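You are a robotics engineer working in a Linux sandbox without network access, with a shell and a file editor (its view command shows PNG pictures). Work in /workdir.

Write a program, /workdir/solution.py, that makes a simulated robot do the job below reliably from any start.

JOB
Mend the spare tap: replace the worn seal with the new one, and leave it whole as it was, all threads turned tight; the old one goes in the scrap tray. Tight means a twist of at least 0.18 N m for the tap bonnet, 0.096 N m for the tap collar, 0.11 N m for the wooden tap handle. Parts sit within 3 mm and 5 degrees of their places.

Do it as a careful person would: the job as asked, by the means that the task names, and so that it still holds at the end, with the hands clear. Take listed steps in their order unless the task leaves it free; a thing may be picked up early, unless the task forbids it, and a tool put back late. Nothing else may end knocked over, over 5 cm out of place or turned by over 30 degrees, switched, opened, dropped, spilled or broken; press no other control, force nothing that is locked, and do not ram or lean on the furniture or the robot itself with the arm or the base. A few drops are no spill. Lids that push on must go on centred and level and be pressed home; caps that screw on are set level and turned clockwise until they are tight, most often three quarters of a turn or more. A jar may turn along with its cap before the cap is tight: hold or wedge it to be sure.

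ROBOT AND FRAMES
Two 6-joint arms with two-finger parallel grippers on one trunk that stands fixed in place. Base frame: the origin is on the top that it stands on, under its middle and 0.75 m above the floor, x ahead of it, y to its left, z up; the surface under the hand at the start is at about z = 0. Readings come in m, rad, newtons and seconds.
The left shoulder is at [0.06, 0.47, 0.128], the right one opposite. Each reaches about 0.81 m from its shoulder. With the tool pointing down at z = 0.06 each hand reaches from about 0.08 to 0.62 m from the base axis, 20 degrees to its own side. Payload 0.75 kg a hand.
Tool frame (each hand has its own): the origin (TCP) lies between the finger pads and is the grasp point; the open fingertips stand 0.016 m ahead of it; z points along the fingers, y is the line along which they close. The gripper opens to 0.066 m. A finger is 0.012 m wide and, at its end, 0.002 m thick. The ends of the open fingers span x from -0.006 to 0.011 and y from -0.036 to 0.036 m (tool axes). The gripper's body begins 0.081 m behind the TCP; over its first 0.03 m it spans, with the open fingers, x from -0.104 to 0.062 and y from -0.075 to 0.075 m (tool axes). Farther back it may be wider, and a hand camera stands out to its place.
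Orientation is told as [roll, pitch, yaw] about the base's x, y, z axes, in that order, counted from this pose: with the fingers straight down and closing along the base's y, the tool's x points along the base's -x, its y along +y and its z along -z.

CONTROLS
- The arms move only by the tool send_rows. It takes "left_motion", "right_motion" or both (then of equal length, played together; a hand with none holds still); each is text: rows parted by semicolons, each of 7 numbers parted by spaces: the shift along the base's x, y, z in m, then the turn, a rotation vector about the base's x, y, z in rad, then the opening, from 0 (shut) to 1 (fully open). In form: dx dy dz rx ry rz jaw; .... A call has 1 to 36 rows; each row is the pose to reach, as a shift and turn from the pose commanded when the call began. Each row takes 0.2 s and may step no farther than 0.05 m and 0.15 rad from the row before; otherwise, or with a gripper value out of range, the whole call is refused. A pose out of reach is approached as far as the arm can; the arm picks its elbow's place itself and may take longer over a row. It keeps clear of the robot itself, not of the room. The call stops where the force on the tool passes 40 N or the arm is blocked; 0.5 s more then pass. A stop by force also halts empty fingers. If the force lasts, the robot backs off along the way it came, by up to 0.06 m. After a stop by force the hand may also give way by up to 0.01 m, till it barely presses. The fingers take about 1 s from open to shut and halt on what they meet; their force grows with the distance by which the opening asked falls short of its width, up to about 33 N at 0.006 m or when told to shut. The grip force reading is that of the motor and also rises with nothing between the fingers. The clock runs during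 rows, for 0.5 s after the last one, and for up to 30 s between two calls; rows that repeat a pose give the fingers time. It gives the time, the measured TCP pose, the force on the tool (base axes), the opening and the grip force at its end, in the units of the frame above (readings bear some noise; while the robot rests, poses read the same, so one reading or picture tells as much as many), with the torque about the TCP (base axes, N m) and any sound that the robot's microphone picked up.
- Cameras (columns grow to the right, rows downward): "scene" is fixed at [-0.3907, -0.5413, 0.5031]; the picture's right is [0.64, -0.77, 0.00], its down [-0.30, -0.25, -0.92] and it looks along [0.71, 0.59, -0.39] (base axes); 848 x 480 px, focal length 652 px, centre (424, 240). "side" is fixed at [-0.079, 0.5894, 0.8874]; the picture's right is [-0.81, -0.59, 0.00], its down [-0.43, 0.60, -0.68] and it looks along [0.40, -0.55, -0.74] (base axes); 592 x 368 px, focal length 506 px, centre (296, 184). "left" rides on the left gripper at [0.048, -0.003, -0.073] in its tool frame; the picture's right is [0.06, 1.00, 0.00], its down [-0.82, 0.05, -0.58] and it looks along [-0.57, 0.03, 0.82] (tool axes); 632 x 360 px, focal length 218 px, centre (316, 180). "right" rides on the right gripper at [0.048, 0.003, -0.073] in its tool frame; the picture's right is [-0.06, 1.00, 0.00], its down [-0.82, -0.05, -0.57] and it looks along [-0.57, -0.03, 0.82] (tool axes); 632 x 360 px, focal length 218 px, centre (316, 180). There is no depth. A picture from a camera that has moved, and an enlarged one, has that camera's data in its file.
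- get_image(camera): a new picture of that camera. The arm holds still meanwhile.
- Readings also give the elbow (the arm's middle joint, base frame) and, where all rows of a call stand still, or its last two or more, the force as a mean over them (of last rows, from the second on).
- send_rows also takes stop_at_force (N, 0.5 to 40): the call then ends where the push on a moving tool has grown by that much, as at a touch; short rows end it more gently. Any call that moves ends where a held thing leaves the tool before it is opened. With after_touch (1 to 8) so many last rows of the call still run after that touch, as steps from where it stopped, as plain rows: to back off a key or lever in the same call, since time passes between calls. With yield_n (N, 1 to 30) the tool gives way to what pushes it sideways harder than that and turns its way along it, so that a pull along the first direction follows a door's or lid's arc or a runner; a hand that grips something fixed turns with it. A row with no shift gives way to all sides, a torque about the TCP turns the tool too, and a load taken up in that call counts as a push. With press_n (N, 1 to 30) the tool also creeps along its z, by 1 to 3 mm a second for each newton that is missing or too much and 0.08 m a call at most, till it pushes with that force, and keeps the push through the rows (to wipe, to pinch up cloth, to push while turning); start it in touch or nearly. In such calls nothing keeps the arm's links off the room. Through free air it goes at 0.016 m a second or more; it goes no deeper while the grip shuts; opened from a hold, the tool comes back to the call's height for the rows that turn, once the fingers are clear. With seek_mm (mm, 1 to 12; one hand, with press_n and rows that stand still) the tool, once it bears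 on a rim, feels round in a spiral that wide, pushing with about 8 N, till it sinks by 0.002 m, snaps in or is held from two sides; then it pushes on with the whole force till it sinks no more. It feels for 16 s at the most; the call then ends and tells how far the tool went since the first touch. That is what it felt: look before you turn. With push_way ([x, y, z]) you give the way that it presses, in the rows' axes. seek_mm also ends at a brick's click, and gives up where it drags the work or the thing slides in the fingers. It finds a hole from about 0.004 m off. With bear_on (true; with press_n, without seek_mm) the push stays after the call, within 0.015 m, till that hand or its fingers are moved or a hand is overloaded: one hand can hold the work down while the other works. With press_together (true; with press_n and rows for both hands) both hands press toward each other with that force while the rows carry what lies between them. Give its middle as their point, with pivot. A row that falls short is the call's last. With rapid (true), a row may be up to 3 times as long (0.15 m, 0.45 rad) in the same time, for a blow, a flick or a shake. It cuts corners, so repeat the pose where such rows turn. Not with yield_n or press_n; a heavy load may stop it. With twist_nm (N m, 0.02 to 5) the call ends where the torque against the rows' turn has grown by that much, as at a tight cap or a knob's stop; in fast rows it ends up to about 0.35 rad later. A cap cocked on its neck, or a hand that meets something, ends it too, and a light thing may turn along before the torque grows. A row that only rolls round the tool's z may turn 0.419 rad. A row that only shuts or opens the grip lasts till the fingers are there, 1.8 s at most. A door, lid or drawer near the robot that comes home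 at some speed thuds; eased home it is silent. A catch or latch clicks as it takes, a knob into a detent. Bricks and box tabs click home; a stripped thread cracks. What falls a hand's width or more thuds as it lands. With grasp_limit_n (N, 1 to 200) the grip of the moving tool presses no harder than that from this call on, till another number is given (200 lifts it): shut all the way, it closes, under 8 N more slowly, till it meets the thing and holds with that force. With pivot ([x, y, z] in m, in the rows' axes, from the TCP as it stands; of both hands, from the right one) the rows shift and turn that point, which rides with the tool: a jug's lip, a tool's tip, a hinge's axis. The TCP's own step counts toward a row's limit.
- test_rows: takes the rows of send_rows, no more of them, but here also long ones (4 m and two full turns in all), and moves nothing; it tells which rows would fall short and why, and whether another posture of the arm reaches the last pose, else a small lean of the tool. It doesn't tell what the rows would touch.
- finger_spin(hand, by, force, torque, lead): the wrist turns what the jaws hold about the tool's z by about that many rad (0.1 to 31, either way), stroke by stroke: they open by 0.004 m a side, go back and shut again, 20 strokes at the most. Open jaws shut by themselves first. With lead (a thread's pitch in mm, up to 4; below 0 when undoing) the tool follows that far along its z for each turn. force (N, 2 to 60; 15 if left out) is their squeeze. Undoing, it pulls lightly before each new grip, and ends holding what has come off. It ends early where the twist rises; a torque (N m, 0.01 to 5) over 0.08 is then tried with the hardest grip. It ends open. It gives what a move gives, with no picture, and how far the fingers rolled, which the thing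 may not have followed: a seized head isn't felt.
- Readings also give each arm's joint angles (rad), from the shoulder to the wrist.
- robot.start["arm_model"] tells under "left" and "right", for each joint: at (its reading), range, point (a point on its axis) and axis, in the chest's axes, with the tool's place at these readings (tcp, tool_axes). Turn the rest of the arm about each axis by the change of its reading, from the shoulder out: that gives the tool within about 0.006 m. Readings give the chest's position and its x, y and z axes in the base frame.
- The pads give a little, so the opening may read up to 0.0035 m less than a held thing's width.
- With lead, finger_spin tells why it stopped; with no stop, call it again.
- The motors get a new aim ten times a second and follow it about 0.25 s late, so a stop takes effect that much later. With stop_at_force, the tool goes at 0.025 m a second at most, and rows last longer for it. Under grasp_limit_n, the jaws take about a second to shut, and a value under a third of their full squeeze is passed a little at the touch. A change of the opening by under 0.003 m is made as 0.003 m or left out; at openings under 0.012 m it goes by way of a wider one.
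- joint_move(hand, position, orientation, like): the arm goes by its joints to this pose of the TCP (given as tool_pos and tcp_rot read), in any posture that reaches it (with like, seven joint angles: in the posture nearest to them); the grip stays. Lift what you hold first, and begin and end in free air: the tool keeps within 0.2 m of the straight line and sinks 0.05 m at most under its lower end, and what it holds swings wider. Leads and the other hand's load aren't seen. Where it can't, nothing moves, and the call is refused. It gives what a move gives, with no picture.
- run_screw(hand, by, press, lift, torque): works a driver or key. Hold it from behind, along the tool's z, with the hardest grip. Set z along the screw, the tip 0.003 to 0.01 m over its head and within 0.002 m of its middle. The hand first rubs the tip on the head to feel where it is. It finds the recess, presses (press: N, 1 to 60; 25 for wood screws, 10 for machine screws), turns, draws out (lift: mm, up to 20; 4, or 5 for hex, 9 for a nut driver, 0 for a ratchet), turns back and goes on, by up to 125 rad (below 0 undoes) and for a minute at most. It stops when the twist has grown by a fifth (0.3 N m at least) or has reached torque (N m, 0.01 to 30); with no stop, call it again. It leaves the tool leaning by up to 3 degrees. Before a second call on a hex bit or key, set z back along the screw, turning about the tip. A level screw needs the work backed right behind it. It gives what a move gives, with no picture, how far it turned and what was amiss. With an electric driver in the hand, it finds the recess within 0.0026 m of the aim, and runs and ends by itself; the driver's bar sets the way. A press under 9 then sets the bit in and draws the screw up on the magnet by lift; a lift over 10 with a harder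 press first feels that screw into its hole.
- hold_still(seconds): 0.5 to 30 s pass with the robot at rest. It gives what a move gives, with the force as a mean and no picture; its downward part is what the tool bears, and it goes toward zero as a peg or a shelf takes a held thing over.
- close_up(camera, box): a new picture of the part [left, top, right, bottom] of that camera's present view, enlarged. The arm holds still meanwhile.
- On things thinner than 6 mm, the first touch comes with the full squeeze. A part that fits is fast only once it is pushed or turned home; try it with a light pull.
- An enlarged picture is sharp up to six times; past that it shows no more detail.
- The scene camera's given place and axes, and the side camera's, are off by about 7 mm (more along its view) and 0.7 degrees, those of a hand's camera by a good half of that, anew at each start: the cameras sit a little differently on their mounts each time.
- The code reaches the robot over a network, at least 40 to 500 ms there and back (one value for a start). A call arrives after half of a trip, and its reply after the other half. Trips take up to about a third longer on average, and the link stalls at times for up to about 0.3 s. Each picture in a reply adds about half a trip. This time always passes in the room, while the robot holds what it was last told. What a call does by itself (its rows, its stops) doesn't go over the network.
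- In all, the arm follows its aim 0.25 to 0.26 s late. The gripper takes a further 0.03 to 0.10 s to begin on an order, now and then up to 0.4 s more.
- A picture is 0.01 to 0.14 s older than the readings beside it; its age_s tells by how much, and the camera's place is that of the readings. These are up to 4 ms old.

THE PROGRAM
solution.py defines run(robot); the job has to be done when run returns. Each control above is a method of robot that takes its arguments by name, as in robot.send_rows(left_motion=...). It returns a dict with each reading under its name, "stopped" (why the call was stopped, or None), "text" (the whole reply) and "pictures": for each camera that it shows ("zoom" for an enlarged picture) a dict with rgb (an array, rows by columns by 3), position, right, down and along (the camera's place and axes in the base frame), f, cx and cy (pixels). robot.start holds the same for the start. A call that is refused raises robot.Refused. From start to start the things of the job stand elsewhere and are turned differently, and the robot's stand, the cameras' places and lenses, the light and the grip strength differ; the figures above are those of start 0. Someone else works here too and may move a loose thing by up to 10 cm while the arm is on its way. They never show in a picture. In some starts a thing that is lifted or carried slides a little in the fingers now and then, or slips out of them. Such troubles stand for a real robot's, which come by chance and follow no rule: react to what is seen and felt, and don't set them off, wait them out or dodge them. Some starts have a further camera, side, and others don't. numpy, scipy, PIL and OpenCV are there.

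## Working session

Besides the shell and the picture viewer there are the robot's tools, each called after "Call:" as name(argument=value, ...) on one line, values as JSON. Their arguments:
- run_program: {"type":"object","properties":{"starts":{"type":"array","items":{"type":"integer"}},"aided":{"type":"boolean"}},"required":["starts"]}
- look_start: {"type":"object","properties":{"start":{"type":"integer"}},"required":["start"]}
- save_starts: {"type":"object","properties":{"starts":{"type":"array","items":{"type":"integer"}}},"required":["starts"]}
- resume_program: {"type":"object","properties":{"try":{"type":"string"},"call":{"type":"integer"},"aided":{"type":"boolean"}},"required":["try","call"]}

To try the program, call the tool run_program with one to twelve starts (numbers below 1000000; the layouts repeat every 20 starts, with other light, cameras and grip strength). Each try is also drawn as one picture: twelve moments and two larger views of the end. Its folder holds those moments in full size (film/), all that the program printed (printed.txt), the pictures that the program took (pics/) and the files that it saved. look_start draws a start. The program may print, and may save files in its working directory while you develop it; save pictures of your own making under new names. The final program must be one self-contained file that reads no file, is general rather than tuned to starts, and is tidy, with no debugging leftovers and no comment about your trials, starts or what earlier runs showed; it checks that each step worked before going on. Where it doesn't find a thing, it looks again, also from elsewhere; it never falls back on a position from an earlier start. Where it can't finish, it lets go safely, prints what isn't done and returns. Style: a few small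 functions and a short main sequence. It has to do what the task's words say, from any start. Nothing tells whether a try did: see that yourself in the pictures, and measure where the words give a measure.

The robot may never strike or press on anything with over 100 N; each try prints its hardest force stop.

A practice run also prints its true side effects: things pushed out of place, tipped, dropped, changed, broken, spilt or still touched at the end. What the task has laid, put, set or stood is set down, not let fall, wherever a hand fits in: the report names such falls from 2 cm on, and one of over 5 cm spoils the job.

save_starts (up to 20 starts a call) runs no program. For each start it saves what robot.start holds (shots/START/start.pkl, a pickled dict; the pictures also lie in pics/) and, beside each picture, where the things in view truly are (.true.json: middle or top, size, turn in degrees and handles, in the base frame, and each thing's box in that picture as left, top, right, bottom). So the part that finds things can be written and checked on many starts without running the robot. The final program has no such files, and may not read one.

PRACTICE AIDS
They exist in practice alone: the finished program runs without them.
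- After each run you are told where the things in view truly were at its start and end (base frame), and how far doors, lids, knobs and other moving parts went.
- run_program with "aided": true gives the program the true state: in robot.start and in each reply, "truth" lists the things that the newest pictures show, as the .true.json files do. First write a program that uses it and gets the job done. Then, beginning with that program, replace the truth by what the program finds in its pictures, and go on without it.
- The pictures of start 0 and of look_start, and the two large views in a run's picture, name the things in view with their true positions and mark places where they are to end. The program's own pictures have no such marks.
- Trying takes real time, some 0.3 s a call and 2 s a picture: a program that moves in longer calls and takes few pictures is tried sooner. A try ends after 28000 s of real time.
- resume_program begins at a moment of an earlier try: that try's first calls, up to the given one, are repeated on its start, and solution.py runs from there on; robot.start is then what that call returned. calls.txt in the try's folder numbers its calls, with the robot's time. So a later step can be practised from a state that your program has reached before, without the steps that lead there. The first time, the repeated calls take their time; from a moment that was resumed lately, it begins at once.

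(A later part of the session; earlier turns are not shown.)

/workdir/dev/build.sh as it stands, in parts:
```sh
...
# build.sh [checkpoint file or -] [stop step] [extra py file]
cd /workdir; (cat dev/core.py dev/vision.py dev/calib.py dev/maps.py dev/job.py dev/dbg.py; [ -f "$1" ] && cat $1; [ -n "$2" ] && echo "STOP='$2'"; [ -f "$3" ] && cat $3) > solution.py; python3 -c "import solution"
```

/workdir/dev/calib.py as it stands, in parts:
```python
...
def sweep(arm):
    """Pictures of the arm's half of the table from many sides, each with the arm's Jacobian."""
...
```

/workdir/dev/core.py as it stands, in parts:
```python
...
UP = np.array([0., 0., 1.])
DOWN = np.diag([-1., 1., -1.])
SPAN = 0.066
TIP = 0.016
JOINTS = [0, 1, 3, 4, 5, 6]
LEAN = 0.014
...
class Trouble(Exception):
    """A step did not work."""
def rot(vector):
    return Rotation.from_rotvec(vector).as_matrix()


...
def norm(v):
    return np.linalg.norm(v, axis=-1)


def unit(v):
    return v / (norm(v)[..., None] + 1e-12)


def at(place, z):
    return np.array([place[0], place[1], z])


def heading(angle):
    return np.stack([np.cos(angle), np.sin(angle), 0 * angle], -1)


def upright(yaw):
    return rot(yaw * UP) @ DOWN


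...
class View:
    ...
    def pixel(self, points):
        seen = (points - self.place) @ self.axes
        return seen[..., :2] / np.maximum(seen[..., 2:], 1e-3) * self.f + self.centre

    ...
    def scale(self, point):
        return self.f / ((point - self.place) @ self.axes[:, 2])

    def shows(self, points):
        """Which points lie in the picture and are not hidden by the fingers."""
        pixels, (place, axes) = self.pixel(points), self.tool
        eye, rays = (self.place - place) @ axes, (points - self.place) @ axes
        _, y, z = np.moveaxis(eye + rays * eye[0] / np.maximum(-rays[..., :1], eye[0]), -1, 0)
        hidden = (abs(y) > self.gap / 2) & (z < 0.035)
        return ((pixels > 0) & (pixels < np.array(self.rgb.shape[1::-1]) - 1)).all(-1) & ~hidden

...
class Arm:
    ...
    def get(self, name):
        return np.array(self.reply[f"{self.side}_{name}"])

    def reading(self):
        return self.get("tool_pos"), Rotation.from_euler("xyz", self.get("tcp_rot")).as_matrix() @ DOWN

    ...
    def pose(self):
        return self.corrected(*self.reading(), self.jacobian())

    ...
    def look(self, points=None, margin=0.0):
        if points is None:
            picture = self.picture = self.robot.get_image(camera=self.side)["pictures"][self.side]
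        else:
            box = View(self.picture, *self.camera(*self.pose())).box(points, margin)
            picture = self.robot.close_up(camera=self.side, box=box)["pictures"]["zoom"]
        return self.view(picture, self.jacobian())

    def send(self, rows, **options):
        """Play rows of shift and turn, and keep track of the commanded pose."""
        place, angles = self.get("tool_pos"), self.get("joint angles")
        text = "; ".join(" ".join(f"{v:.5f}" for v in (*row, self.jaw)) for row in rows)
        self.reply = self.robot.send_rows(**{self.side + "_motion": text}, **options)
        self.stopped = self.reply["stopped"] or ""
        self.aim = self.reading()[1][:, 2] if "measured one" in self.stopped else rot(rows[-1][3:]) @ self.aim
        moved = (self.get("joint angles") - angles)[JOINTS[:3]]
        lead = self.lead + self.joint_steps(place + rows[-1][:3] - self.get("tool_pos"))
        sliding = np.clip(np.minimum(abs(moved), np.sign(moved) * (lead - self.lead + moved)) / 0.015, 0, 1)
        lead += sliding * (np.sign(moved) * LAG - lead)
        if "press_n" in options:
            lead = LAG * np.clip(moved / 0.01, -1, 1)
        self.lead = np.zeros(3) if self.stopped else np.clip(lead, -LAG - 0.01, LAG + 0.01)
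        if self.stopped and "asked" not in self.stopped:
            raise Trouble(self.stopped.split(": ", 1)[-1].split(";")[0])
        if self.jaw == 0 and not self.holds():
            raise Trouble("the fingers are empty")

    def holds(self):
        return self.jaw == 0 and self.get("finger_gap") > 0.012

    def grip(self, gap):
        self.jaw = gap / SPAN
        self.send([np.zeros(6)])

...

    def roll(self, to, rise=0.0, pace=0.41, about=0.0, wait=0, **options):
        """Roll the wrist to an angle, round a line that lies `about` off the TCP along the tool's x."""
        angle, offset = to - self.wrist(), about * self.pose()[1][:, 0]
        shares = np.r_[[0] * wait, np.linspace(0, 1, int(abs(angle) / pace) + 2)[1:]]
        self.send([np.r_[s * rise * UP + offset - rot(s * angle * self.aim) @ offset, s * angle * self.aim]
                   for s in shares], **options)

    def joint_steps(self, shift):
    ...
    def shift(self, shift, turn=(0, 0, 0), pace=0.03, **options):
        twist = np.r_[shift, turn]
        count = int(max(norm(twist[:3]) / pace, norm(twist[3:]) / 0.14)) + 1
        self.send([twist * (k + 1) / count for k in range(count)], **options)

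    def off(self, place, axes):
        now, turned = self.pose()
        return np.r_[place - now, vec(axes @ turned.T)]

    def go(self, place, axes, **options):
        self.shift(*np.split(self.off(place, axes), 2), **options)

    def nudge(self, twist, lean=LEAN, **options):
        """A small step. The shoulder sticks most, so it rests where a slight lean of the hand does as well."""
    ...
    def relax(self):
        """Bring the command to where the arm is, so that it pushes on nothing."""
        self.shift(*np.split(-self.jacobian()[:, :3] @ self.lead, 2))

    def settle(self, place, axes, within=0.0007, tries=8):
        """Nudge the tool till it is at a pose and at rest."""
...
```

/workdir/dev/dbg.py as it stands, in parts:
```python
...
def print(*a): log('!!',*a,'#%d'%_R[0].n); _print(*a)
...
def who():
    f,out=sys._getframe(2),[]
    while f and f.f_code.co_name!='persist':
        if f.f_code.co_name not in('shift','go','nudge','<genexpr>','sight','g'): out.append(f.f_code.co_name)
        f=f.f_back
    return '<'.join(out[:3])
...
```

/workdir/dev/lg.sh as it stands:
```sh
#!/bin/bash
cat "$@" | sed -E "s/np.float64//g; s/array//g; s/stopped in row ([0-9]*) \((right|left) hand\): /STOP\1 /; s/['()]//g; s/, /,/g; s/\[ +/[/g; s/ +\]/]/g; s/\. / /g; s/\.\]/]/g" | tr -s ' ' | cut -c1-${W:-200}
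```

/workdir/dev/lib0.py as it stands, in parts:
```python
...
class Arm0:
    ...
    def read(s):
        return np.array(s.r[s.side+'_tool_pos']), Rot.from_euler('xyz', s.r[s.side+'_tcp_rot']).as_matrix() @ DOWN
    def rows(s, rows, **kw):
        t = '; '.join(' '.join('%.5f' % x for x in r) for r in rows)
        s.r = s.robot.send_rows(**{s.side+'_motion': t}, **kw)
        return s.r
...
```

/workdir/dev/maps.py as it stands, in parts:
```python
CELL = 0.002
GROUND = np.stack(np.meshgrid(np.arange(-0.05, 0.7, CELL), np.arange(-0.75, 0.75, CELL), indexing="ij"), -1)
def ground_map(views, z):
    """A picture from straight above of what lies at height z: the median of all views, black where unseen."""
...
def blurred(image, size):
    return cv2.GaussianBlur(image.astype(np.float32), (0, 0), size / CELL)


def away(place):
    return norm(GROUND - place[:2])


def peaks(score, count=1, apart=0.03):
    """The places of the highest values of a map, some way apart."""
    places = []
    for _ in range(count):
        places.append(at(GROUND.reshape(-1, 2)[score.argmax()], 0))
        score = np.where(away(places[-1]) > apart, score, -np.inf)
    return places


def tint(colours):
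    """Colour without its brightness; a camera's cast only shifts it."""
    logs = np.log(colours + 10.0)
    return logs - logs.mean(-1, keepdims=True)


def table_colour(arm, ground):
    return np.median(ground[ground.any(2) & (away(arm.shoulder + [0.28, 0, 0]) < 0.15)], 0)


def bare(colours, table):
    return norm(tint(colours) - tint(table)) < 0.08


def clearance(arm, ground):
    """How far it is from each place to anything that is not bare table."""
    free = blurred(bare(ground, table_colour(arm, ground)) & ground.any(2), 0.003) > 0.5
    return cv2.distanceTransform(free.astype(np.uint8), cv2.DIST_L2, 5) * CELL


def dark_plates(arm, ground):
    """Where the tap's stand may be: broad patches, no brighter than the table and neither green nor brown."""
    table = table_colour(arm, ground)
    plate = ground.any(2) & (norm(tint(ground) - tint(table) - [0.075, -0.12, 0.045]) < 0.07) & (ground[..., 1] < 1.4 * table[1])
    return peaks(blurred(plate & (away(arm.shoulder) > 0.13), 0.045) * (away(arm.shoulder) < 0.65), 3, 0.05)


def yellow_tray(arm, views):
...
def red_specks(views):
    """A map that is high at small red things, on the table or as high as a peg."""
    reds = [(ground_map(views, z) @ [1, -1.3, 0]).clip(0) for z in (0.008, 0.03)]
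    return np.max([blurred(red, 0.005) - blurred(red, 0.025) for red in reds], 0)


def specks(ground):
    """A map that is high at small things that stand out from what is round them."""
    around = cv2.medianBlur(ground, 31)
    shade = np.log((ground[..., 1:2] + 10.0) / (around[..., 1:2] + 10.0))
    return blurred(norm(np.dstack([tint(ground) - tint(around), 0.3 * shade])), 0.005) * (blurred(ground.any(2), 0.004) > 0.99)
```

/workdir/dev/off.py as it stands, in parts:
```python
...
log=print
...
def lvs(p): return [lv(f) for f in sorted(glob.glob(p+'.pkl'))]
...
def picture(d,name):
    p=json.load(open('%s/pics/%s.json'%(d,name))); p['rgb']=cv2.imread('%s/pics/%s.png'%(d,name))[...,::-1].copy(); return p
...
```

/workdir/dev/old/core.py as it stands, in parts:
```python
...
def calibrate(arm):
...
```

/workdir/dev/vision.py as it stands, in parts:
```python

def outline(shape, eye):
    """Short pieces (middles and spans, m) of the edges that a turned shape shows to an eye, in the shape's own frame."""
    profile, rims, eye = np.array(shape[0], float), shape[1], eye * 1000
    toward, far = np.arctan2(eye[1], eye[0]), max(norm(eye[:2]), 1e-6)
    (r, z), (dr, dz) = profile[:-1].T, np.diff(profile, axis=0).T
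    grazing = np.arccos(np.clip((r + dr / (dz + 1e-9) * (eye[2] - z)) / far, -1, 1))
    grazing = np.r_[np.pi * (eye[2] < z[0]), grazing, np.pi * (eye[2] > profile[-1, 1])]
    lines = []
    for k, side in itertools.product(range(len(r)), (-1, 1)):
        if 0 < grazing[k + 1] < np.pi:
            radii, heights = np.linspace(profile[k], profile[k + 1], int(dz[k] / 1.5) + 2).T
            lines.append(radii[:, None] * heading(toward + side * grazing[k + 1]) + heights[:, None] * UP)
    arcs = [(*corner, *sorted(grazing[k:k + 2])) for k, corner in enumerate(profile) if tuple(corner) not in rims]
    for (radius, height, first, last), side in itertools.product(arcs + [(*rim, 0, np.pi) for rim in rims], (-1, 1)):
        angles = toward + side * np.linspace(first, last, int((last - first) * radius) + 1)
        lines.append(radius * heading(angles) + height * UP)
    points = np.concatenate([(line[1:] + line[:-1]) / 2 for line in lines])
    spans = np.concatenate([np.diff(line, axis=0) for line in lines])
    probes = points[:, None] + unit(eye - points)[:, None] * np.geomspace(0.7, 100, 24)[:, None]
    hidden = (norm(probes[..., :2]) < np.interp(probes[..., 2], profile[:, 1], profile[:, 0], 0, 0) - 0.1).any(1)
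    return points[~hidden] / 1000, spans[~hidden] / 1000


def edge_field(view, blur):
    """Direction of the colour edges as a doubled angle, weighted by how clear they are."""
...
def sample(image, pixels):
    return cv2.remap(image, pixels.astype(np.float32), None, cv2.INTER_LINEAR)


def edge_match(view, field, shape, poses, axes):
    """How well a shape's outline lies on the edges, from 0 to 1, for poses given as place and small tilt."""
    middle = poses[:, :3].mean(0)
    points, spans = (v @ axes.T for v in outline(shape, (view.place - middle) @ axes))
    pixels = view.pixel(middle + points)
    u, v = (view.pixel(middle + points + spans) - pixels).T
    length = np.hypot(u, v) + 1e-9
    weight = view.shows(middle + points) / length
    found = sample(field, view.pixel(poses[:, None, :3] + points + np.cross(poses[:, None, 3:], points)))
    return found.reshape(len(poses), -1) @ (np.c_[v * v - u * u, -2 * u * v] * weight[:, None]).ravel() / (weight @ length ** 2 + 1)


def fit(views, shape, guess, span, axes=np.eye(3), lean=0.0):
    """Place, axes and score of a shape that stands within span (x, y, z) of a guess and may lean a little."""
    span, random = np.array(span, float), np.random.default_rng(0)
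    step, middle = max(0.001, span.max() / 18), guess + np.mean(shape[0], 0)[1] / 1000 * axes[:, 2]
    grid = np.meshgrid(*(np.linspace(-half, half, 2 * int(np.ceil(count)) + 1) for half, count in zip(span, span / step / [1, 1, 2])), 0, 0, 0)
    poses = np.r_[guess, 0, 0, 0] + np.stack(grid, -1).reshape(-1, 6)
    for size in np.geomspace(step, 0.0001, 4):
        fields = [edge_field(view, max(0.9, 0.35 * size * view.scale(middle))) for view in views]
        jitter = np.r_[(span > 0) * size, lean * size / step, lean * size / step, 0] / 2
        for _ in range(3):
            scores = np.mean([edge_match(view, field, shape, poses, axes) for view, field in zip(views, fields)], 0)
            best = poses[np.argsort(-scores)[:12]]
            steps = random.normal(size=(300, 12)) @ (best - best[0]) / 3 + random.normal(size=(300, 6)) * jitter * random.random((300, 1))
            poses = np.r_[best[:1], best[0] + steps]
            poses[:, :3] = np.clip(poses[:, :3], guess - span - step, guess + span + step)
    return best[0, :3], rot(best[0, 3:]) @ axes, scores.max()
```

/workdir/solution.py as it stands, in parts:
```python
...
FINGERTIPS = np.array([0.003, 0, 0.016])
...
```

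```bash
cd /workdir; cp dev/job.py dev/old/job_v2.py; python3 - <<'E'
p='dev/vision.py'; s=open(p).read()
s=s[:s.index('def edge_match')]+'''def edge_match(view, field, shape, poses, axes):
    """How well a shape's outline lies on the edges, from 0 to 1, for poses given as place of its middle and small tilt."""
    middle, half = poses[:, :3].mean(0), half_way(shape)
    points, spans = outline(shape, (view.place - middle) @ axes + half * UP)
    points, spans = (points - half * UP) @ axes.T, spans @ axes.T
    pixels = view.pixel(middle + points)
    u, v = (view.pixel(middle + points + spans) - pixels).T
    length = np.hypot(u, v) + 1e-9
    weight = view.shows(middle + points) / length
    found = sample(field, view.pixel(poses[:, None, :3] + points + np.cross(poses[:, None, 3:], points)))
    return found.reshape(len(poses), -1) @ (np.c_[v * v - u * u, -2 * u * v] * weight[:, None]).ravel() / (weight @ length ** 2 + 1)


def fit(views, shape, guess, span, axes=STANDING, lean=0.0):
    """Foot, axes and score of a shape that lies within span (x, y, z) of a guess and may be tilted a little from its axes."""
    span, random, half = np.array(span, float), np.random.default_rng(0), half_way(shape)
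    step, middle = max(0.001, span.max() / 18, lean * half), guess + half * axes[:, 2]
    counts = 2 * np.ceil(span / step / [1, 1, 2]).astype(int) + 1
    poses = np.stack(np.meshgrid(*map(np.linspace, middle - span, middle + span, counts), 0, 0, 0), -1).reshape(-1, 6)
    for size in np.geomspace(step, 0.0001, 4):
        fields = [edge_field(view, max(0.9, 0.35 * size * view.scale(middle))) for view in views]
        jitter = np.r_[np.eye(6)[:3] * np.r_[span > 0, 0, 0, 0], np.c_[np.zeros((2, 3)), axes.T[:2]] * lean / step] * size / 2
        for _ in range(3):
            scores = np.mean([edge_match(view, field, shape, poses, axes) for view, field in zip(views, fields)], 0)
            best = poses[np.argsort(-scores)[:12]]
            steps = random.normal(size=(300, 12)) @ (best - best[0]) / 3 + random.normal(size=(300, 5)) @ jitter * random.random((300, 1))
            poses = np.r_[best[:1], best[0] + steps]
            poses[:, :3] = np.clip(poses[:, :3], middle - span - step, middle + span + step)
    axes = rot(best[0, 3:]) @ axes
    return best[0, :3] - half * axes[:, 2], axes, scores.max()
'''
s=s.replace('''def outline(shape, eye):''','''def half_way(shape):
    return (shape[0][0][1] + shape[0][-1][1]) / 2000


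def outline(shape, eye):''')
open(p,'w').write(s)
p='dev/core.py'; s=open(p).read()
s=s.replace("DOWN = np.diag([-1., 1., -1.])\n","DOWN = np.diag([-1., 1., -1.])\nSTANDING = np.eye(3)\nFINGERTIPS = np.array([0.0034, 0, 0.016])\n").replace("TIP = 0.016\n","")
s=s.replace('''        self.aim = self.reading()[1][:, 2] if "measured one" in self.stopped else rot(rows[-1][3:]) @ self.aim
''','''        reset = "measured one" in self.stopped or "out of reach" in self.reply["text"]
        self.aim = self.reading()[1][:, 2] if reset else rot(rows[-1][3:]) @ self.aim
''')
s=s.replace('''        self.send([np.r_[s * rise * UP + offset - rot(s * angle * self.aim) @ offset, s * angle * self.aim]
                   for s in shares], **options)
''','''        try:
            self.send([np.r_[offset - rot(s * angle * self.aim) @ offset, s * angle * self.aim] for s in shares], **options)
        except self.robot.Refused:
            if pace < 0.15:
                raise
            self.roll(to, 0.149, about, min(wait, 1), **options)
''').replace("def roll(self, to, rise=0.0, pace=0.41,","def roll(self, to, pace=0.41,")
open(p,'w').write(s)
p='dev/maps.py'; s=open(p).read()
s=s[:s.index('def specks')]+'''def new_specks(before, after, size):
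    """A map that is high at round things of about a size that one ground map shows and an earlier one does not."""
    old, new = (np.dstack([tint(ground), 0.4 * np.log(ground[..., 1:2] + 10.0)]) for ground in (before, after))
    change = blurred(norm(new - old) * (blurred(before.any(2) & after.any(2), 0.004) > 0.99), size)
    xx, xy, yy = (cv2.Sobel(change, -1, *order) * (size / CELL) ** 2 for order in ((2, 0), (1, 1), (0, 2)))
    return np.minimum(-(xx + yy) / 2 - np.hypot((xx - yy) / 2, xy), 0.1 + 0.1 * change / change.max() + change / 2)
'''
s=s.replace("    return np.minimum(-(xx + yy) / 2 - np.hypot((xx - yy) / 2, xy), 0.1 + 0.1 * change / change.max() + change / 2)","    return np.tanh(4 * (-(xx + yy) / 2 - np.hypot((xx - yy) / 2, xy)))")
s=s.replace('''def peaks(''','''def under(image, points):
    """What a map shows at some places."""
    return sample(image, (points[None, :, 1::-1] - GROUND[0, 0, ::-1]) / CELL)[0]


def peaks(''')
open(p,'w').write(s)
E
cat > dev/job.py <<'E'


@dataclass(eq=False)
class Part:
    """Shape is a turned profile and its visible rims, in mm. Seat is the height of its foot on the tap, grasp that of the
    fingertips over its foot, room the opening that passes it freely, and twist the torque it is tightened with."""
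    name: str
    shape: tuple
    seat: float
    grasp: float
    width: float
    room: float
    thread: float = 0.0
    pitch: float = 0.0
    twist: float = 0.0


RING = [(11.25, 0), (11.25, 5.6), (10.95, 6)], [(10.95, 6), (4.6, 6)]
TAP = ([(10, 96), (10, 104), (10.8, 104), (10.8, 111), (10.3, 112), (3.75, 112), (3.75, 130), (4, 130), (4, 138),
        (3, 139.5), (3, 150.8), (2, 152)], [(10.3, 112), (2, 152)])
WORN = Part("worn seal", RING, 0.112, 0.002, 0.0225, 0.042)
SEAL = Part("new seal", RING, 0.112, 0.002, 0.0225, 0.042)
WASHER = Part("washer", RING, 0.118, 0.002, 0.0225, 0.042)
BONNET = Part("bonnet", ([(16.7, 0), (16.7, 17), (15.8, 18), (16, 21), (15.3, 22)], [(15.3, 22), (4.75, 22)]),
              0.106, 0.004, 0.034, 0.052, thread=0.0045, pitch=0.0015, twist=0.32)
COLLAR = Part("collar", ([(11.7, 0), (11.7, 11), (11.25, 12)], [(11.25, 12), (4.4, 12)]),
              0.134, 0.002, 0.024, 0.044, thread=0.00375, pitch=0.00125, twist=0.18)
HANDLE = Part("handle", ([(9.6, 0), (9.6, 12), (10.05, 20), (11.6, 40), (13.4, 60), (14.5, 72), (15, 80), (13.8, 87), (7.9, 93)],
                         [(7.9, 93), (9.6, 12)]), 0.146, 0.024, 0.029, 0.064, thread=0.0045, pitch=0.001, twist=0.2)
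HAND = np.array([(x, y, -0.081) for x in (-0.104, -0.05, 0, 0.062) for y in (-0.075, 0, 0.075)]
                + [(0, -0.04, -0.03), (0, 0.04, -0.03), (-0.04, 0, -0.18), (0.04, 0, -0.18)])
STEM_TOP, TRAVEL, HIGH, STROKE = 0.152, 0.205, 0.3, 2.5
SEEN, ATTEMPTS = 0.28, 8


class Worker(Arm):
    """An arm with what it knows of the things, in its own frame. The list of parts on the tap is shared."""

    def __init__(self, robot, side, stack):
        super().__init__(robot, side)
        self.stack, self.places = stack, {}
        self.tap, self.level, self.tray = None, np.inf, None
        self.first = self.ground = self.red = None
        self.held = None            # foot and axes of the part in the hand, in the tool's frame
        self.near = None            # where the hand was when the present step last went wrong
        self.tried = []             # closing directions that have failed on the present part


def stacked(parts):
    """The shape of the tap with these parts on it."""
    profile, rims = TAP
    for part in parts:
        own, own_rims = ([(r, z + 1000 * part.seat) for r, z in points] for points in part.shape)
        (_, low), (_, high) = own[0], own[-1]
        radii, heights = np.transpose(profile)
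        below = [p for p in profile if p[1] < low] + [(np.interp(low - 0.01, heights, radii), low)]
        above = [p for p in profile if p[1] > high]
        profile = below + own + [(np.interp(high + 0.01, heights, radii), high)] * bool(above) + above
        rims = rims + own_rims
    return profile, rims


def lying(own):
    return own[2, 2] < 0.7


# Moving about

def level(arm):
    axes = arm.pose()[1]
    return upright(np.arctan2(-axes[0, 1], axes[1, 1]))


def tilted(yaw, lean):
    return rot(-lean * heading(yaw + np.pi / 2)) @ upright(yaw)


def travel(arm, place, axes):
    """Rise, swing round close to the shoulder, and reach out again."""
    (now, turned), height = arm.pose(), max(place[2], TRAVEL)
    if now[2] < TRAVEL - 0.005:
        arm.go(at(now, TRAVEL), turned)
    if abs(arm.wrist()) > 0.2 and turned[2, 2] < -0.99:
        arm.roll(0)
    if abs(arm.bearing(now) - arm.bearing(place)) > 0.3 or norm(arm.off(place, axes)[3:]) > 1:
        for point in (now, place):
            arm.go(at(arm.shoulder + 0.25 * heading(arm.bearing(point)), height), upright(arm.bearing(point)))
    for point in (at(place, height), place):
        if norm(arm.off(point, axes)) > 0.015:
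            arm.go(point, axes)


def home(arm):
    travel(arm, at(arm.shoulder + [0.22, 0, 0], HIGH + 0.02), upright(0))


def slide(arm, place, axes, step=0.004):
    """Go straight up or down in short corrected steps."""
    for _ in range(40):
        twist = arm.off(place, axes)
        if abs(twist[2]) < 0.001:
            return
        twist[2] = np.clip(twist[2], -step, step)
        arm.nudge(twist, lean=0)
        if np.sign(twist[2]) * arm.get("force")[2] < -18:
            break
    raise Trouble("something is in the way")


def strain(arm, place, axes):
    """How hard a pose is for the arm: too far off, or with the tool in line with the forearm."""
    wrist = place - 0.2 * axes[:, 2] - arm.shoulder
    slope = np.arcsin(unit(wrist)[2]) - np.arccos(min(norm(wrist) / 0.606, 1))
    forearm = np.cos(slope) * unit(at(wrist, 0)) + np.sin(slope) * UP
    return 100 * max(norm(wrist) - 0.55, 0) + 3 * max(0.4 - np.arccos(forearm @ axes[:, 2]), 0)


def crowding(arm, part, free, place, axes):
    """How much is in the way of the hand at a pose: the tap, the standing handle, and whatever lies under the fingers."""
    hand = place + HAND @ axes.T
    posts = [(arm.tap, 0.075, 0.17)] + [(foot, 0.03, 0.11) for other, foot in arm.places.items() if other is HANDLE]
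    hits = sum(((radius - norm((hand - post)[:, :2])) * (hand[:, 2] < top)).max().clip(0) for post, radius, top in posts)
    fingers = np.array([(x, side * (part.room / 2 + y), 0) for x in (-0.006, 0.006) for y in (-0.003, 0.004) for side in (-1, 1)])
    return 30 * hits + (under(free, place + (FINGERTIPS + fingers) @ axes.T) == 0).mean() + 0.15 * (under(free, hand) == 0).mean()


# Finding things

def enlarged(arm, shape, guess, span, own=STANDING):
    radii, heights = np.transpose(shape[0]) / 1000
    return arm.look(guess + heights[:, None] * own[:, 2], radii.max() + span)


def sight(arm, shape, guess, span=0.004, depth=0.0, own=STANDING, earlier=()):
    """Where a shape is near a guess, from an enlarged picture."""
    place, _, score = fit([enlarged(arm, shape, guess, span, own), *earlier], shape, guess, [span, span, depth], own)
    if score < SEEN:
        raise Trouble("not seen where it should be")
    return place


def overlook(arm, shape, guess, span):
    """Two enlarged pictures of a place, from high up and from two sides."""
    target, views = guess + half_way(shape) * UP, []
    reach, bearing = max(norm((target - arm.shoulder)[:2]) - 0.15, 0.2), arm.sign * min(arm.sign * arm.bearing(target), 1.25)
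    for side in (-0.06, 0.06):
        eye = at(arm.shoulder + reach * heading(bearing + side / reach), HIGH + 0.01)
        along = unit(target - 0.015 * heading(bearing) - eye)
        across = unit(np.cross(heading(bearing), along))
        arm.go(eye, np.c_[np.cross(across, along), across, along])
        views.append(enlarged(arm, shape, guess, span))
    return views


def colour_fits(arm, view, part, foot, own=STANDING):
    """The three rings have one shape. Set against the table, one is red, one light and one dark."""
    rim = foot + (0.0015 * UP + 0.0102 * heading(np.linspace(0, 2 * np.pi, 40))) @ own.T
    colours, table = sample(view.rgb, view.pixel(rim)[None])[0], table_colour(arm, arm.ground)
    red = np.percentile((tint(colours) - tint(table)) @ [1, -1, 0], 80) > 0.5
    light = np.percentile(colours[:, 1], 60) > min(1.12 * table[1], 235)
    return bool(part.thread) or part is (SEAL if red else WASHER if light else WORN)


def find_tap(arm, part):
    """Find the tap and, if a step has gone wrong, see whether the part is on it."""
    rest = [other for other in arm.stack if other is not part]
    for guess in [arm.tap] * (arm.tap is not None) + dark_plates(arm, arm.ground):
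        views = overlook(arm, stacked(rest + [part]), guess, 0.035)
        place, _, score = max((fit(views, stacked(parts), guess, [0.035, 0.035, 0.006]) for parts in (rest, rest + [part])),
                              key=lambda found: found[2])
        if score > SEEN - 0.02:
            seat = place + (part.seat + part.thread / 2) * UP
            foot, _, score = fit(views, part.shape, seat, [0.002, 0.002, 0.006 + part.thread / 2])
            on = score > SEEN and abs(foot - seat)[2] < 0.003 + part.thread / 2 and colour_fits(arm, views[0], part, foot)
            if arm.near is not None:
                arm.stack[:] = rest + [part] * bool(on)
            return at(place, place[2] if np.isinf(arm.level) else arm.level)
    raise Trouble("the tap is not to be seen")


def stance(views, part, guess, span):
    """Foot, axes and score of a part near a place on the table, standing or on its side."""
    found = [fit(views, part.shape, guess + 0.012 * UP, [span, span, 0.016])]
    if found[0][2] < 0.55:
        for yaw in np.linspace(0, 2 * np.pi, 24, endpoint=False):
            own = rot(yaw * UP) @ rot([0, np.pi / 2, 0])
            foot = guess + (0.002 + part.width / 2) * UP - half_way(part.shape) * own[:, 2]
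            found.append(fit(views, part.shape, foot, [span, span, 0.008], own, 0.1))
        foot, own, _ = max(found, key=lambda pose: pose[2])
        found.append(fit(views, part.shape, foot, [0.002] * 3, own, 0.1))
    return max(found, key=lambda pose: pose[2])


def find_loose(arm, part):
    """Look closely at the small things that are new on the table, or red, till one of them is the part."""
    score = arm.red if part is SEAL else new_specks(arm.first, arm.ground, 0.4 * part.width)
    for place in arm.places.values():
        score = score * (away(place) > 0.022)
    if arm.near is not None:
        score = score * np.exp(-away(arm.near) / 0.12)
    guesses = [(guess, max(0.02, 1.2 * half_way(part.shape))) for guess in peaks(score * (away(arm.shoulder) < 0.68), 4)]
    best = None, None, SEEN + 0.08
    home(arm)
    for guess, span in guesses + [(at(arm.near, 0), 0.05)] if arm.near is not None else guesses:
        views = overlook(arm, part.shape, guess, span + half_way(part.shape))
        foot, own, match = stance(views, part, guess, span)
        if match > best[2] and colour_fits(arm, views[0], part, foot, own):
            best = foot, own, match
        if best[2] > 0.5:
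            break
    if best[0] is None:
        raise Trouble("not found")
    return best[:2]


def take_stock(arm, part):
    """Map the arm's half of the table, and forget where the part was unless it is on the tap."""
    shots = sweep(arm)
    if arm.first is None:
        calibrate(arm, shots)
    views = [arm.view(*shot) for shot in shots]
    arm.ground, arm.red = ground_map(views, 0.006), red_specks(views)
    if arm.first is None:
        arm.first = arm.ground
    if part is WORN:
        arm.tray = yellow_tray(arm, views)
    arm.places.pop(part, None)
    arm.tap = find_tap(arm, part)


def free_spot(arm, part):
    """A bare place in front of the shoulder. The tall handle stands farther out, clear of the hand's way to the rest."""
    room = clearance(arm, arm.ground)
    for other, place in arm.places.items():
        room = np.minimum(room, away(place) - 0.09 * (HANDLE in (part, other)))
    wish = arm.shoulder + [0.43 if part is HANDLE else 0.24, 0, 0]
    return peaks(np.minimum(room, 0.07) - 0.1 * away(wish))[0]


# Taking parts

def grasp_place(part, foot, axes, own=STANDING):
    """Where the TCP goes to hold a part. Leaning fingers hold it with their lower corner; a lying handle by its thick end."""
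    half, corner = half_way(part.shape), 0.0027 * np.clip(-axes[2, 0] / 0.3, -1, 1)
    point = max(half, 2 * half - 0.018) * own[:, 2] - 0.006 * UP if lying(own) else part.grasp * own[:, 2]
    return foot + point - axes @ (FINGERTIPS + [corner, 0, 0])


def best_axes(arm, part, foot, own):
    """The way to hold the tool that suits the part, the arm and what is near."""
    bearing, free = arm.bearing(foot), clearance(arm, arm.ground)
    if part in arm.stack:
        turns, leans = [0], np.arange(0, 0.75, 0.05) if part is WORN else [0]
    elif lying(own):
        turns, leans = [np.clip(np.angle(complex(*own[:2, 2]) / np.exp(1j * bearing)), -2.9, 2.9)], np.arange(-0.4, 0.6, 0.1)
    else:
        turns, leans = np.linspace(-2.6, 2.6, 27), [-0.45, -0.25, 0, 0.25, 0.45, 0.65]

    def cost(option):
        (turn, lean), axes = option, tilted(bearing + option[0], option[1])
        place = grasp_place(part, foot, axes, own)
        return (0.05 * abs(turn) + 0.4 * abs(lean + 0.3 * lying(own)) + sum(0.5 * (axes[:, 1] @ old) ** 8 for old in arm.tried)
                + strain(arm, place + 0.05 * UP, axes) + (part not in arm.stack) * crowding(arm, part, free, place, axes))

    turn, lean = min(itertools.product(turns, leans), key=cost)
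    return tilted(bearing + turn, lean)


def centre(arm, part, foot, axes, own):
    """Bring the open fingers round a part, and return where it is."""
    for _ in range(4):
        arm.settle(grasp_place(part, foot, axes, own), axes, within=0.0009)
        foot = sight(arm, part.shape, foot, 0.004, 0.002 if part.thread else 0, own)
        if norm(arm.off(grasp_place(part, foot, axes, own), axes)[:3] * [1, 1, 0.6]) < 0.0013:
            break
    return foot


def clasp(arm, part, foot, axes, own=STANDING):
    """Centre the fingers on a part and shut them, afresh if the hand has crept up or down meanwhile."""
    for _ in range(3):
        arm.grip(part.width + 0.01)
        foot = centre(arm, part, foot, axes, own)
        arm.grip(0)
        if abs(arm.off(grasp_place(part, foot, axes, own), axes)[2]) < (0.004 if part.thread else 0.002):
            break
    arm.relax()
    place, axes = arm.pose()
    arm.held = (foot - place) @ axes, axes.T @ own
    return foot


def approach(arm, part, foot, axes, own):
    """Look at a part from two places over it and go down to it; the standing handle is met from the side."""
    mounted, tall = part in arm.stack, part is HANDLE and not lying(own)
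    clear = (0.085 if tall else STEM_TOP + 0.014 - part.seat if mounted else 0.04) * UP
    short = 0.05 * at(axes[:, 0], 0) * tall
    side = (-1) ** (len(arm.tried) + 1) if mounted else np.sign((foot - arm.tap) @ axes[:, 1])
    arm.grip(part.room)
    travel(arm, grasp_place(part, foot, axes, own) + short + clear + (0.045 * side * axes[:, 1] + 0.015 * UP) * (not tall), axes)
    if mounted:
        foot = sight(arm, stacked(arm.stack), arm.tap, 0.028, 0.008) + part.seat * UP
    foot = sight(arm, part.shape, foot, 0.003 if mounted else 0.014, 0.006, own)
    aside = enlarged(arm, part.shape, foot, 0.004, own)
    arm.go(grasp_place(part, foot, axes, own) + short + clear * (0.4 if tall else 1), axes)
    foot = sight(arm, part.shape, foot, 0.005, 0.005, own, [aside])
    arm.settle(grasp_place(part, foot, axes, own) + short + clear * (not tall), axes, within=0.002)
    if mounted or tall:
        arm.go(grasp_place(part, foot, axes, own), axes, pace=0.015)
    else:
        slide(arm, grasp_place(part, foot, axes, own) + 0.002 * UP, axes, 0.007)
    return foot


def comes_away(arm):
    """Whether the held part follows a light pull."""
    height = arm.pose()[0][2]
    arm.send([np.zeros(6)] * 14, press_n=2, push_way=[0, 0, 1])
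    return arm.pose()[0][2] > height + 0.004


def unscrew(arm, part, foot):
    """Turn a part off stroke by stroke. The push on it keeps the loose stand from sliding."""
    rise, risen = part.pitch * STROKE / np.pi, foot[2] - part.seat - arm.tap[2]
    for stroke in range(1, 12):
        arm.grip(part.width + 0.01)
        arm.roll(STROKE, about=FINGERTIPS[0])
        foot = clasp(arm, part, foot, level(arm)) + rise * UP
        arm.roll(-STROKE, about=FINGERTIPS[0], wait=3, press_n=6)
        if risen + stroke * rise > part.thread and comes_away(arm):
            return
    raise Trouble("it does not come off")


def lift_off(arm, axes):
    """Draw the held part up till its foot is clear of the stem."""
    place, now = arm.pose()
    slide(arm, place + max(arm.tap[2] + STEM_TOP + 0.008 - (place + now @ arm.held[0])[2], 0) * UP, axes)


def pick(arm, part):
    """Take a part off the tap, or up from where it lies."""
    mounted = part in arm.stack
    if mounted or part in arm.places:
        foot, own = arm.tap + part.seat * UP if mounted else arm.places.pop(part), STANDING
    else:
        foot, own = find_loose(arm, part)
    axes = best_axes(arm, part, foot, own)
    arm.tried.append(axes[:, 1])
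    foot = approach(arm, part, foot, axes, own)
    if mounted and part.thread:
        arm.level = min(arm.level, foot[2] - part.seat)
        arm.tap = at(foot, arm.level)
        unscrew(arm, part, foot)
        axes = level(arm)
    else:
        foot = clasp(arm, part, foot, axes, own)
    if mounted:
        lift_off(arm, axes)
        arm.stack.remove(part)
    else:
        slide(arm, grasp_place(part, foot, axes, own) + 0.014 * UP, axes)
    arm.tried.clear()


# Putting parts down

def in_hand(arm, part):
    """See how the part sits between the fingers now."""
    place, axes = arm.pose()
    guess, own = place + axes @ arm.held[0], axes @ arm.held[1]
    view = enlarged(arm, part.shape, guess, 0.008, own)
    foot, own, score = fit([view], part.shape, guess, [0.007] * 3, own, 0.04 * (part is HANDLE))
    if score > SEEN:
        arm.held = (foot - place) @ axes, axes.T @ own
    return score > SEEN


def askew(arm):
    """The lean of the tool that would stand the held part upright."""
    x, _, z = arm.held[1][:, 2]
    return np.arctan2(-x, -z)


def touch_down(arm):
    """Lower the hand till a second light push gets it no farther."""
    for _ in range(4):
        height = arm.pose()[0][2]
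        arm.shift(-0.026 * UP, pace=0.002, stop_at_force=5)
        if arm.pose()[0][2] > height - 0.0015:
            return


def righting_axes(arm, part, spot):
    """How to hold the tool so that the part, let go, settles on its foot. Large leans go sideways, where the wrist is free."""
    slack = max(np.arctan2(part.width / 2, half_way(part.shape)) - 0.35, 0)
    lean = askew(arm) - np.clip(askew(arm), -slack, slack)
    lean *= lean < (1.45 if part is HANDLE else 0.8)
    return tilted(arm.bearing(spot) + arm.sign * np.pi / 2 * (lean > 0.35), lean)


def resting_place(arm, part, spot, axes):
    """Where the TCP is when the held part touches down at a spot."""
    (radii, heights), slope = np.transpose(part.shape[0]) / 1000, (axes @ arm.held[1])[2, 2]
    return spot + (radii * np.sqrt(max(1 - slope ** 2, 0)) - heights * slope).max() * UP - axes @ arm.held[0]


def set_down(arm, part, spot):
    """Stand the held part at a spot, and return where it is seen then."""
    axes = righting_axes(arm, part, spot)
    travel(arm, resting_place(arm, part, spot, axes) + 0.04 * UP, axes)
    in_hand(arm, part)
    axes = righting_axes(arm, part, spot)
    arm.settle(resting_place(arm, part, spot, axes) + 0.012 * UP, axes, within=0.002)
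    touch_down(arm)
    place, axes = arm.pose()
    if (place - resting_place(arm, part, spot, axes))[2] > 0.009:
        raise Trouble("something lies where it was to go")
    arm.grip(part.width + 0.014)
    arm.grip(part.room)
    return sight(arm, part.shape, at(place + axes @ arm.held[0], spot[2]), 0.014, 0.007)


def park(arm, part):
    arm.places[part] = set_down(arm, part, free_spot(arm, part))


def check_tray(arm, place, radius):
    """From over a place in the tray, no bare table may show round it."""
    travel(arm, at(place, TRAVEL), upright(arm.bearing(place)))
    view, points = arm.look(), place + radius * heading(np.linspace(0, 2 * np.pi, 60))
    colours = sample(view.rgb, view.pixel(points)[None])[0]
    if (bare(colours, table_colour(arm, arm.ground)) & view.shows(points)).mean() > 0.1:
        raise Trouble("the tray is not where it was")


def scrap(arm, part):
    check_tray(arm, arm.tray, 0.04)
    check_tray(arm, set_down(arm, part, arm.tray), 0.02)


def lower_on(arm, part):
    """Thread the held part over the stem, down to its seat or to where its thread begins."""
    over, bearing = arm.tap + (STEM_TOP + 0.01) * UP, arm.bearing(arm.tap)
    travel(arm, grasp_place(part, over + 0.01 * UP, upright(bearing)) - 0.04 * heading(bearing), upright(bearing))
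    arm.roll(-STROKE)
    axes, shape = level(arm), stacked(arm.stack)
    arm.settle(grasp_place(part, over, axes) - 0.022 * axes[:, 0], axes, within=0.002)
    arm.tap = sight(arm, shape, sight(arm, shape, arm.tap, 0.016), 0.002)
    if not in_hand(arm, part) or abs(askew(arm)) > 0.07:
        raise Trouble("it has turned in the fingers")
    held = axes @ arm.held[0]
    arm.settle(arm.tap + (STEM_TOP + 0.008) * UP - held, axes, within=0.002)
    arm.settle(arm.tap + (STEM_TOP + 0.003) * UP - held, axes, within=0.0005)
    slide(arm, arm.tap + (part.seat + part.thread + 0.001) * UP - held, axes, 0.003)


def turn_in(arm, part, pace):
    """One clockwise stroke under a light push. True once the part resists with its full twist."""
    while arm.wrist() < STROKE - 0.1:
        arm.roll(min(arm.wrist() + 32 * pace, STROKE), pace=pace, about=FINGERTIPS[0], wait=3, press_n=5, twist_nm=0.1)
        twists = []
        while (twists or arm.stopped) and len(twists) < 14 and arm.wrist() < STROKE + 0.3:
            arm.send([np.r_[0, 0, 0, 0.025 * arm.aim]])
            twists.append(arm.get("torque")[2])
            if len(twists) > 1 and np.mean(twists[-2:]) > part.twist:
                return True
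    return False


def screw_on(arm, part):
    rise, foot = part.pitch * STROKE / np.pi, arm.tap + (part.seat + part.thread) * UP
    for stroke in range(1, 10):
        if turn_in(arm, part, 0.3 if (stroke + 1) * rise < part.thread else 0.07):
            return
        if stroke == 1 and comes_away(arm):
            raise Trouble("its thread does not take")
        arm.grip(part.width + 0.01)
        arm.roll(-STROKE, about=FINGERTIPS[0])
        foot = clasp(arm, part, foot - rise * UP, level(arm))
    raise Trouble("it does not get tight")


def mount(arm, part):
    if abs(askew(arm)) > 0.07:
        park(arm, part)
        pick(arm, part)
    lower_on(arm, part)
    if part.thread:
        screw_on(arm, part)
    arm.grip(part.width + 0.014)
    seat = arm.tap + part.seat * UP
    if sight(arm, part.shape, seat, depth=part.thread)[2] > seat[2] + 0.002:
        raise Trouble("it is not down on its seat")
    arm.stack.append(part)
    arm.grip(part.room)


# The job

def let_go(arm, part):
    """Empty the hand: what is fast on the tap stays there, anything else is set down. Then draw the arm back."""
    if arm.holds():
        place, axes = arm.pose()
        foot = place + axes @ FINGERTIPS - part.grasp * UP - arm.tap
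        if norm(foot[:2]) > 0.04 or not 0.09 < foot[2] < STEM_TOP + 0.004:
            park(arm, part)
        elif comes_away(arm):
            lift_off(arm, axes)
            park(arm, part)
    arm.grip(part.room)
    home(arm)


def persist(arm, step, part):
    """Carry a step out; if it goes wrong, empty the hand, see where everything is now, and begin it again."""
    arm.near = None
    for attempt in range(ATTEMPTS):
        try:
            if attempt:
                let_go(arm, part)
            if attempt or arm.first is None:
                take_stock(arm, part)
            pick(arm, part)
            step(arm, part)
            return True
        except (Trouble, arm.robot.Refused) as trouble:
            print(f"{part.name}: {trouble}")
            if arm.pose()[0][2] < HIGH - 0.04:
                arm.near = arm.pose()[0]
    return False


def finish(arm, part):
    """Get an arm out of the way with an empty hand."""
    for _ in range(3):
        try:
            return let_go(arm, part)
        except (Trouble, arm.robot.Refused) as trouble:
            print(f"{arm.side} arm: {trouble}")


def run(robot):
    stack = [WORN, WASHER, BONNET, COLLAR, HANDLE]
    left, right = Worker(robot, "left", stack), Worker(robot, "right", stack)
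    steps = [(right, park, part) for part in (HANDLE, COLLAR, BONNET, WASHER)] + [(left, scrap, WORN)]
    steps += [(right, mount, part) for part in (SEAL, WASHER, BONNET, COLLAR, HANDLE)]
    finish(left, WORN)
    finish(right, HANDLE)
    while steps:
        arm, step, part = steps[0]
        left.tap = right.tap
        if not persist(arm, step, part):
            print("Not done:", "; ".join(f"{step.__name__} the {part.name}" for _, step, part in steps))
            return finish(arm, part)
        steps.pop(0)
        if not steps or steps[0][0] is not arm:
            finish(arm, part)
E
cat > /tmp/t10.py <<'E'
exec(open('/workdir/dev/off.py').read())
class A: pass
for s in range(100,112):
    d='runs/026_start%d'%s; T={}
    for f in glob.glob(d+'/map*.png'):
        a=A(); a.ground=cv2.imread(f)[...,::-1]; side='left' if 'left' in f else 'right'; a.shoulder=np.array([.06,.47 if side=='left' else -.47,0]); T[side]=a
    out={}
    for v in lvs(d+'/v*'):
        k=v.name.split('_',2)[2][:-4]
        if v.shape!=RING or v.score<.3 or not v.who.startswith(('find','appr','set')): continue
        a=T.get('left' if 'scrap' in k else 'right'); k='worn' if 'scrap' in k else k.split('_')[1]
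        rim=v.fit+(0.0015*UP+0.0102*heading(np.linspace(0,2*np.pi,40))); c=sample(v.rgb,v.pixel(rim)[None])[0]; t=table_colour(a,a.ground)
        out.setdefault(k,[]).append([np.percentile((tint(c)-tint(t))@[1,-1,0],80),np.percentile(c[:,1],60)/t[1]])
    print(s,*['%s red %.2f..%.2f lum %.2f..%.2f'%(k,*np.percentile(np.array(x)[:,0],[0,100]),*np.percentile(np.array(x)[:,1],[0,100])) for k,x in out.items()],sep=' | ')
E
python3 /tmp/t10.py | dev/lg.sh
```

```text
100
101 | washer red 0.25..0.26 lum 1.69..1.88 | worn red 0.23..0.26 lum 0.35..0.68 | seal red 1.00..1.23 lum 0.71..1.20
102 | washer red 0.23..0.27 lum 1.37..1.44 | worn red 0.27..0.30 lum 0.47..0.96 | seal red 0.25..0.71 lum 0.25..1.23
103
104 | washer red 0.23..0.25 lum 2.09..2.96 | worn red 0.28..0.30 lum 0.37..0.92 | seal red 1.26..1.39 lum 0.83..0.96
105 | washer red 0.25..0.27 lum 1.75..2.04 | worn red 0.23..0.26 lum 0.39..0.84 | seal red 1.20..1.33 lum 0.73..0.94
106 | washer red 0.26..0.29 lum 1.66..1.96 | worn red 0.23..0.24 lum 0.36..0.64 | seal red 1.12..1.32 lum 0.67..0.85
107 | washer red 0.27..0.33 lum 2.06..2.58 | worn red 0.19..0.22 lum 0.53..0.89 | seal red 1.11..1.38 lum 1.02..1.15
108 | washer red 0.25..0.28 lum 1.70..2.54 | worn red 0.22..0.23 lum 0.33..0.68 | seal red 1.31..1.35 lum 0.63..0.76
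109 | washer red 0.24..0.34 lum 0.44..1.34
110 | washer red 0.28..0.30 lum 1.81..2.04
111 | washer red 0.26..0.27 lum 1.93..2.51 | worn red 0.21..0.22 lum 0.44..0.71 | seal red 1.21..1.36 lum 0.72..0.86
```

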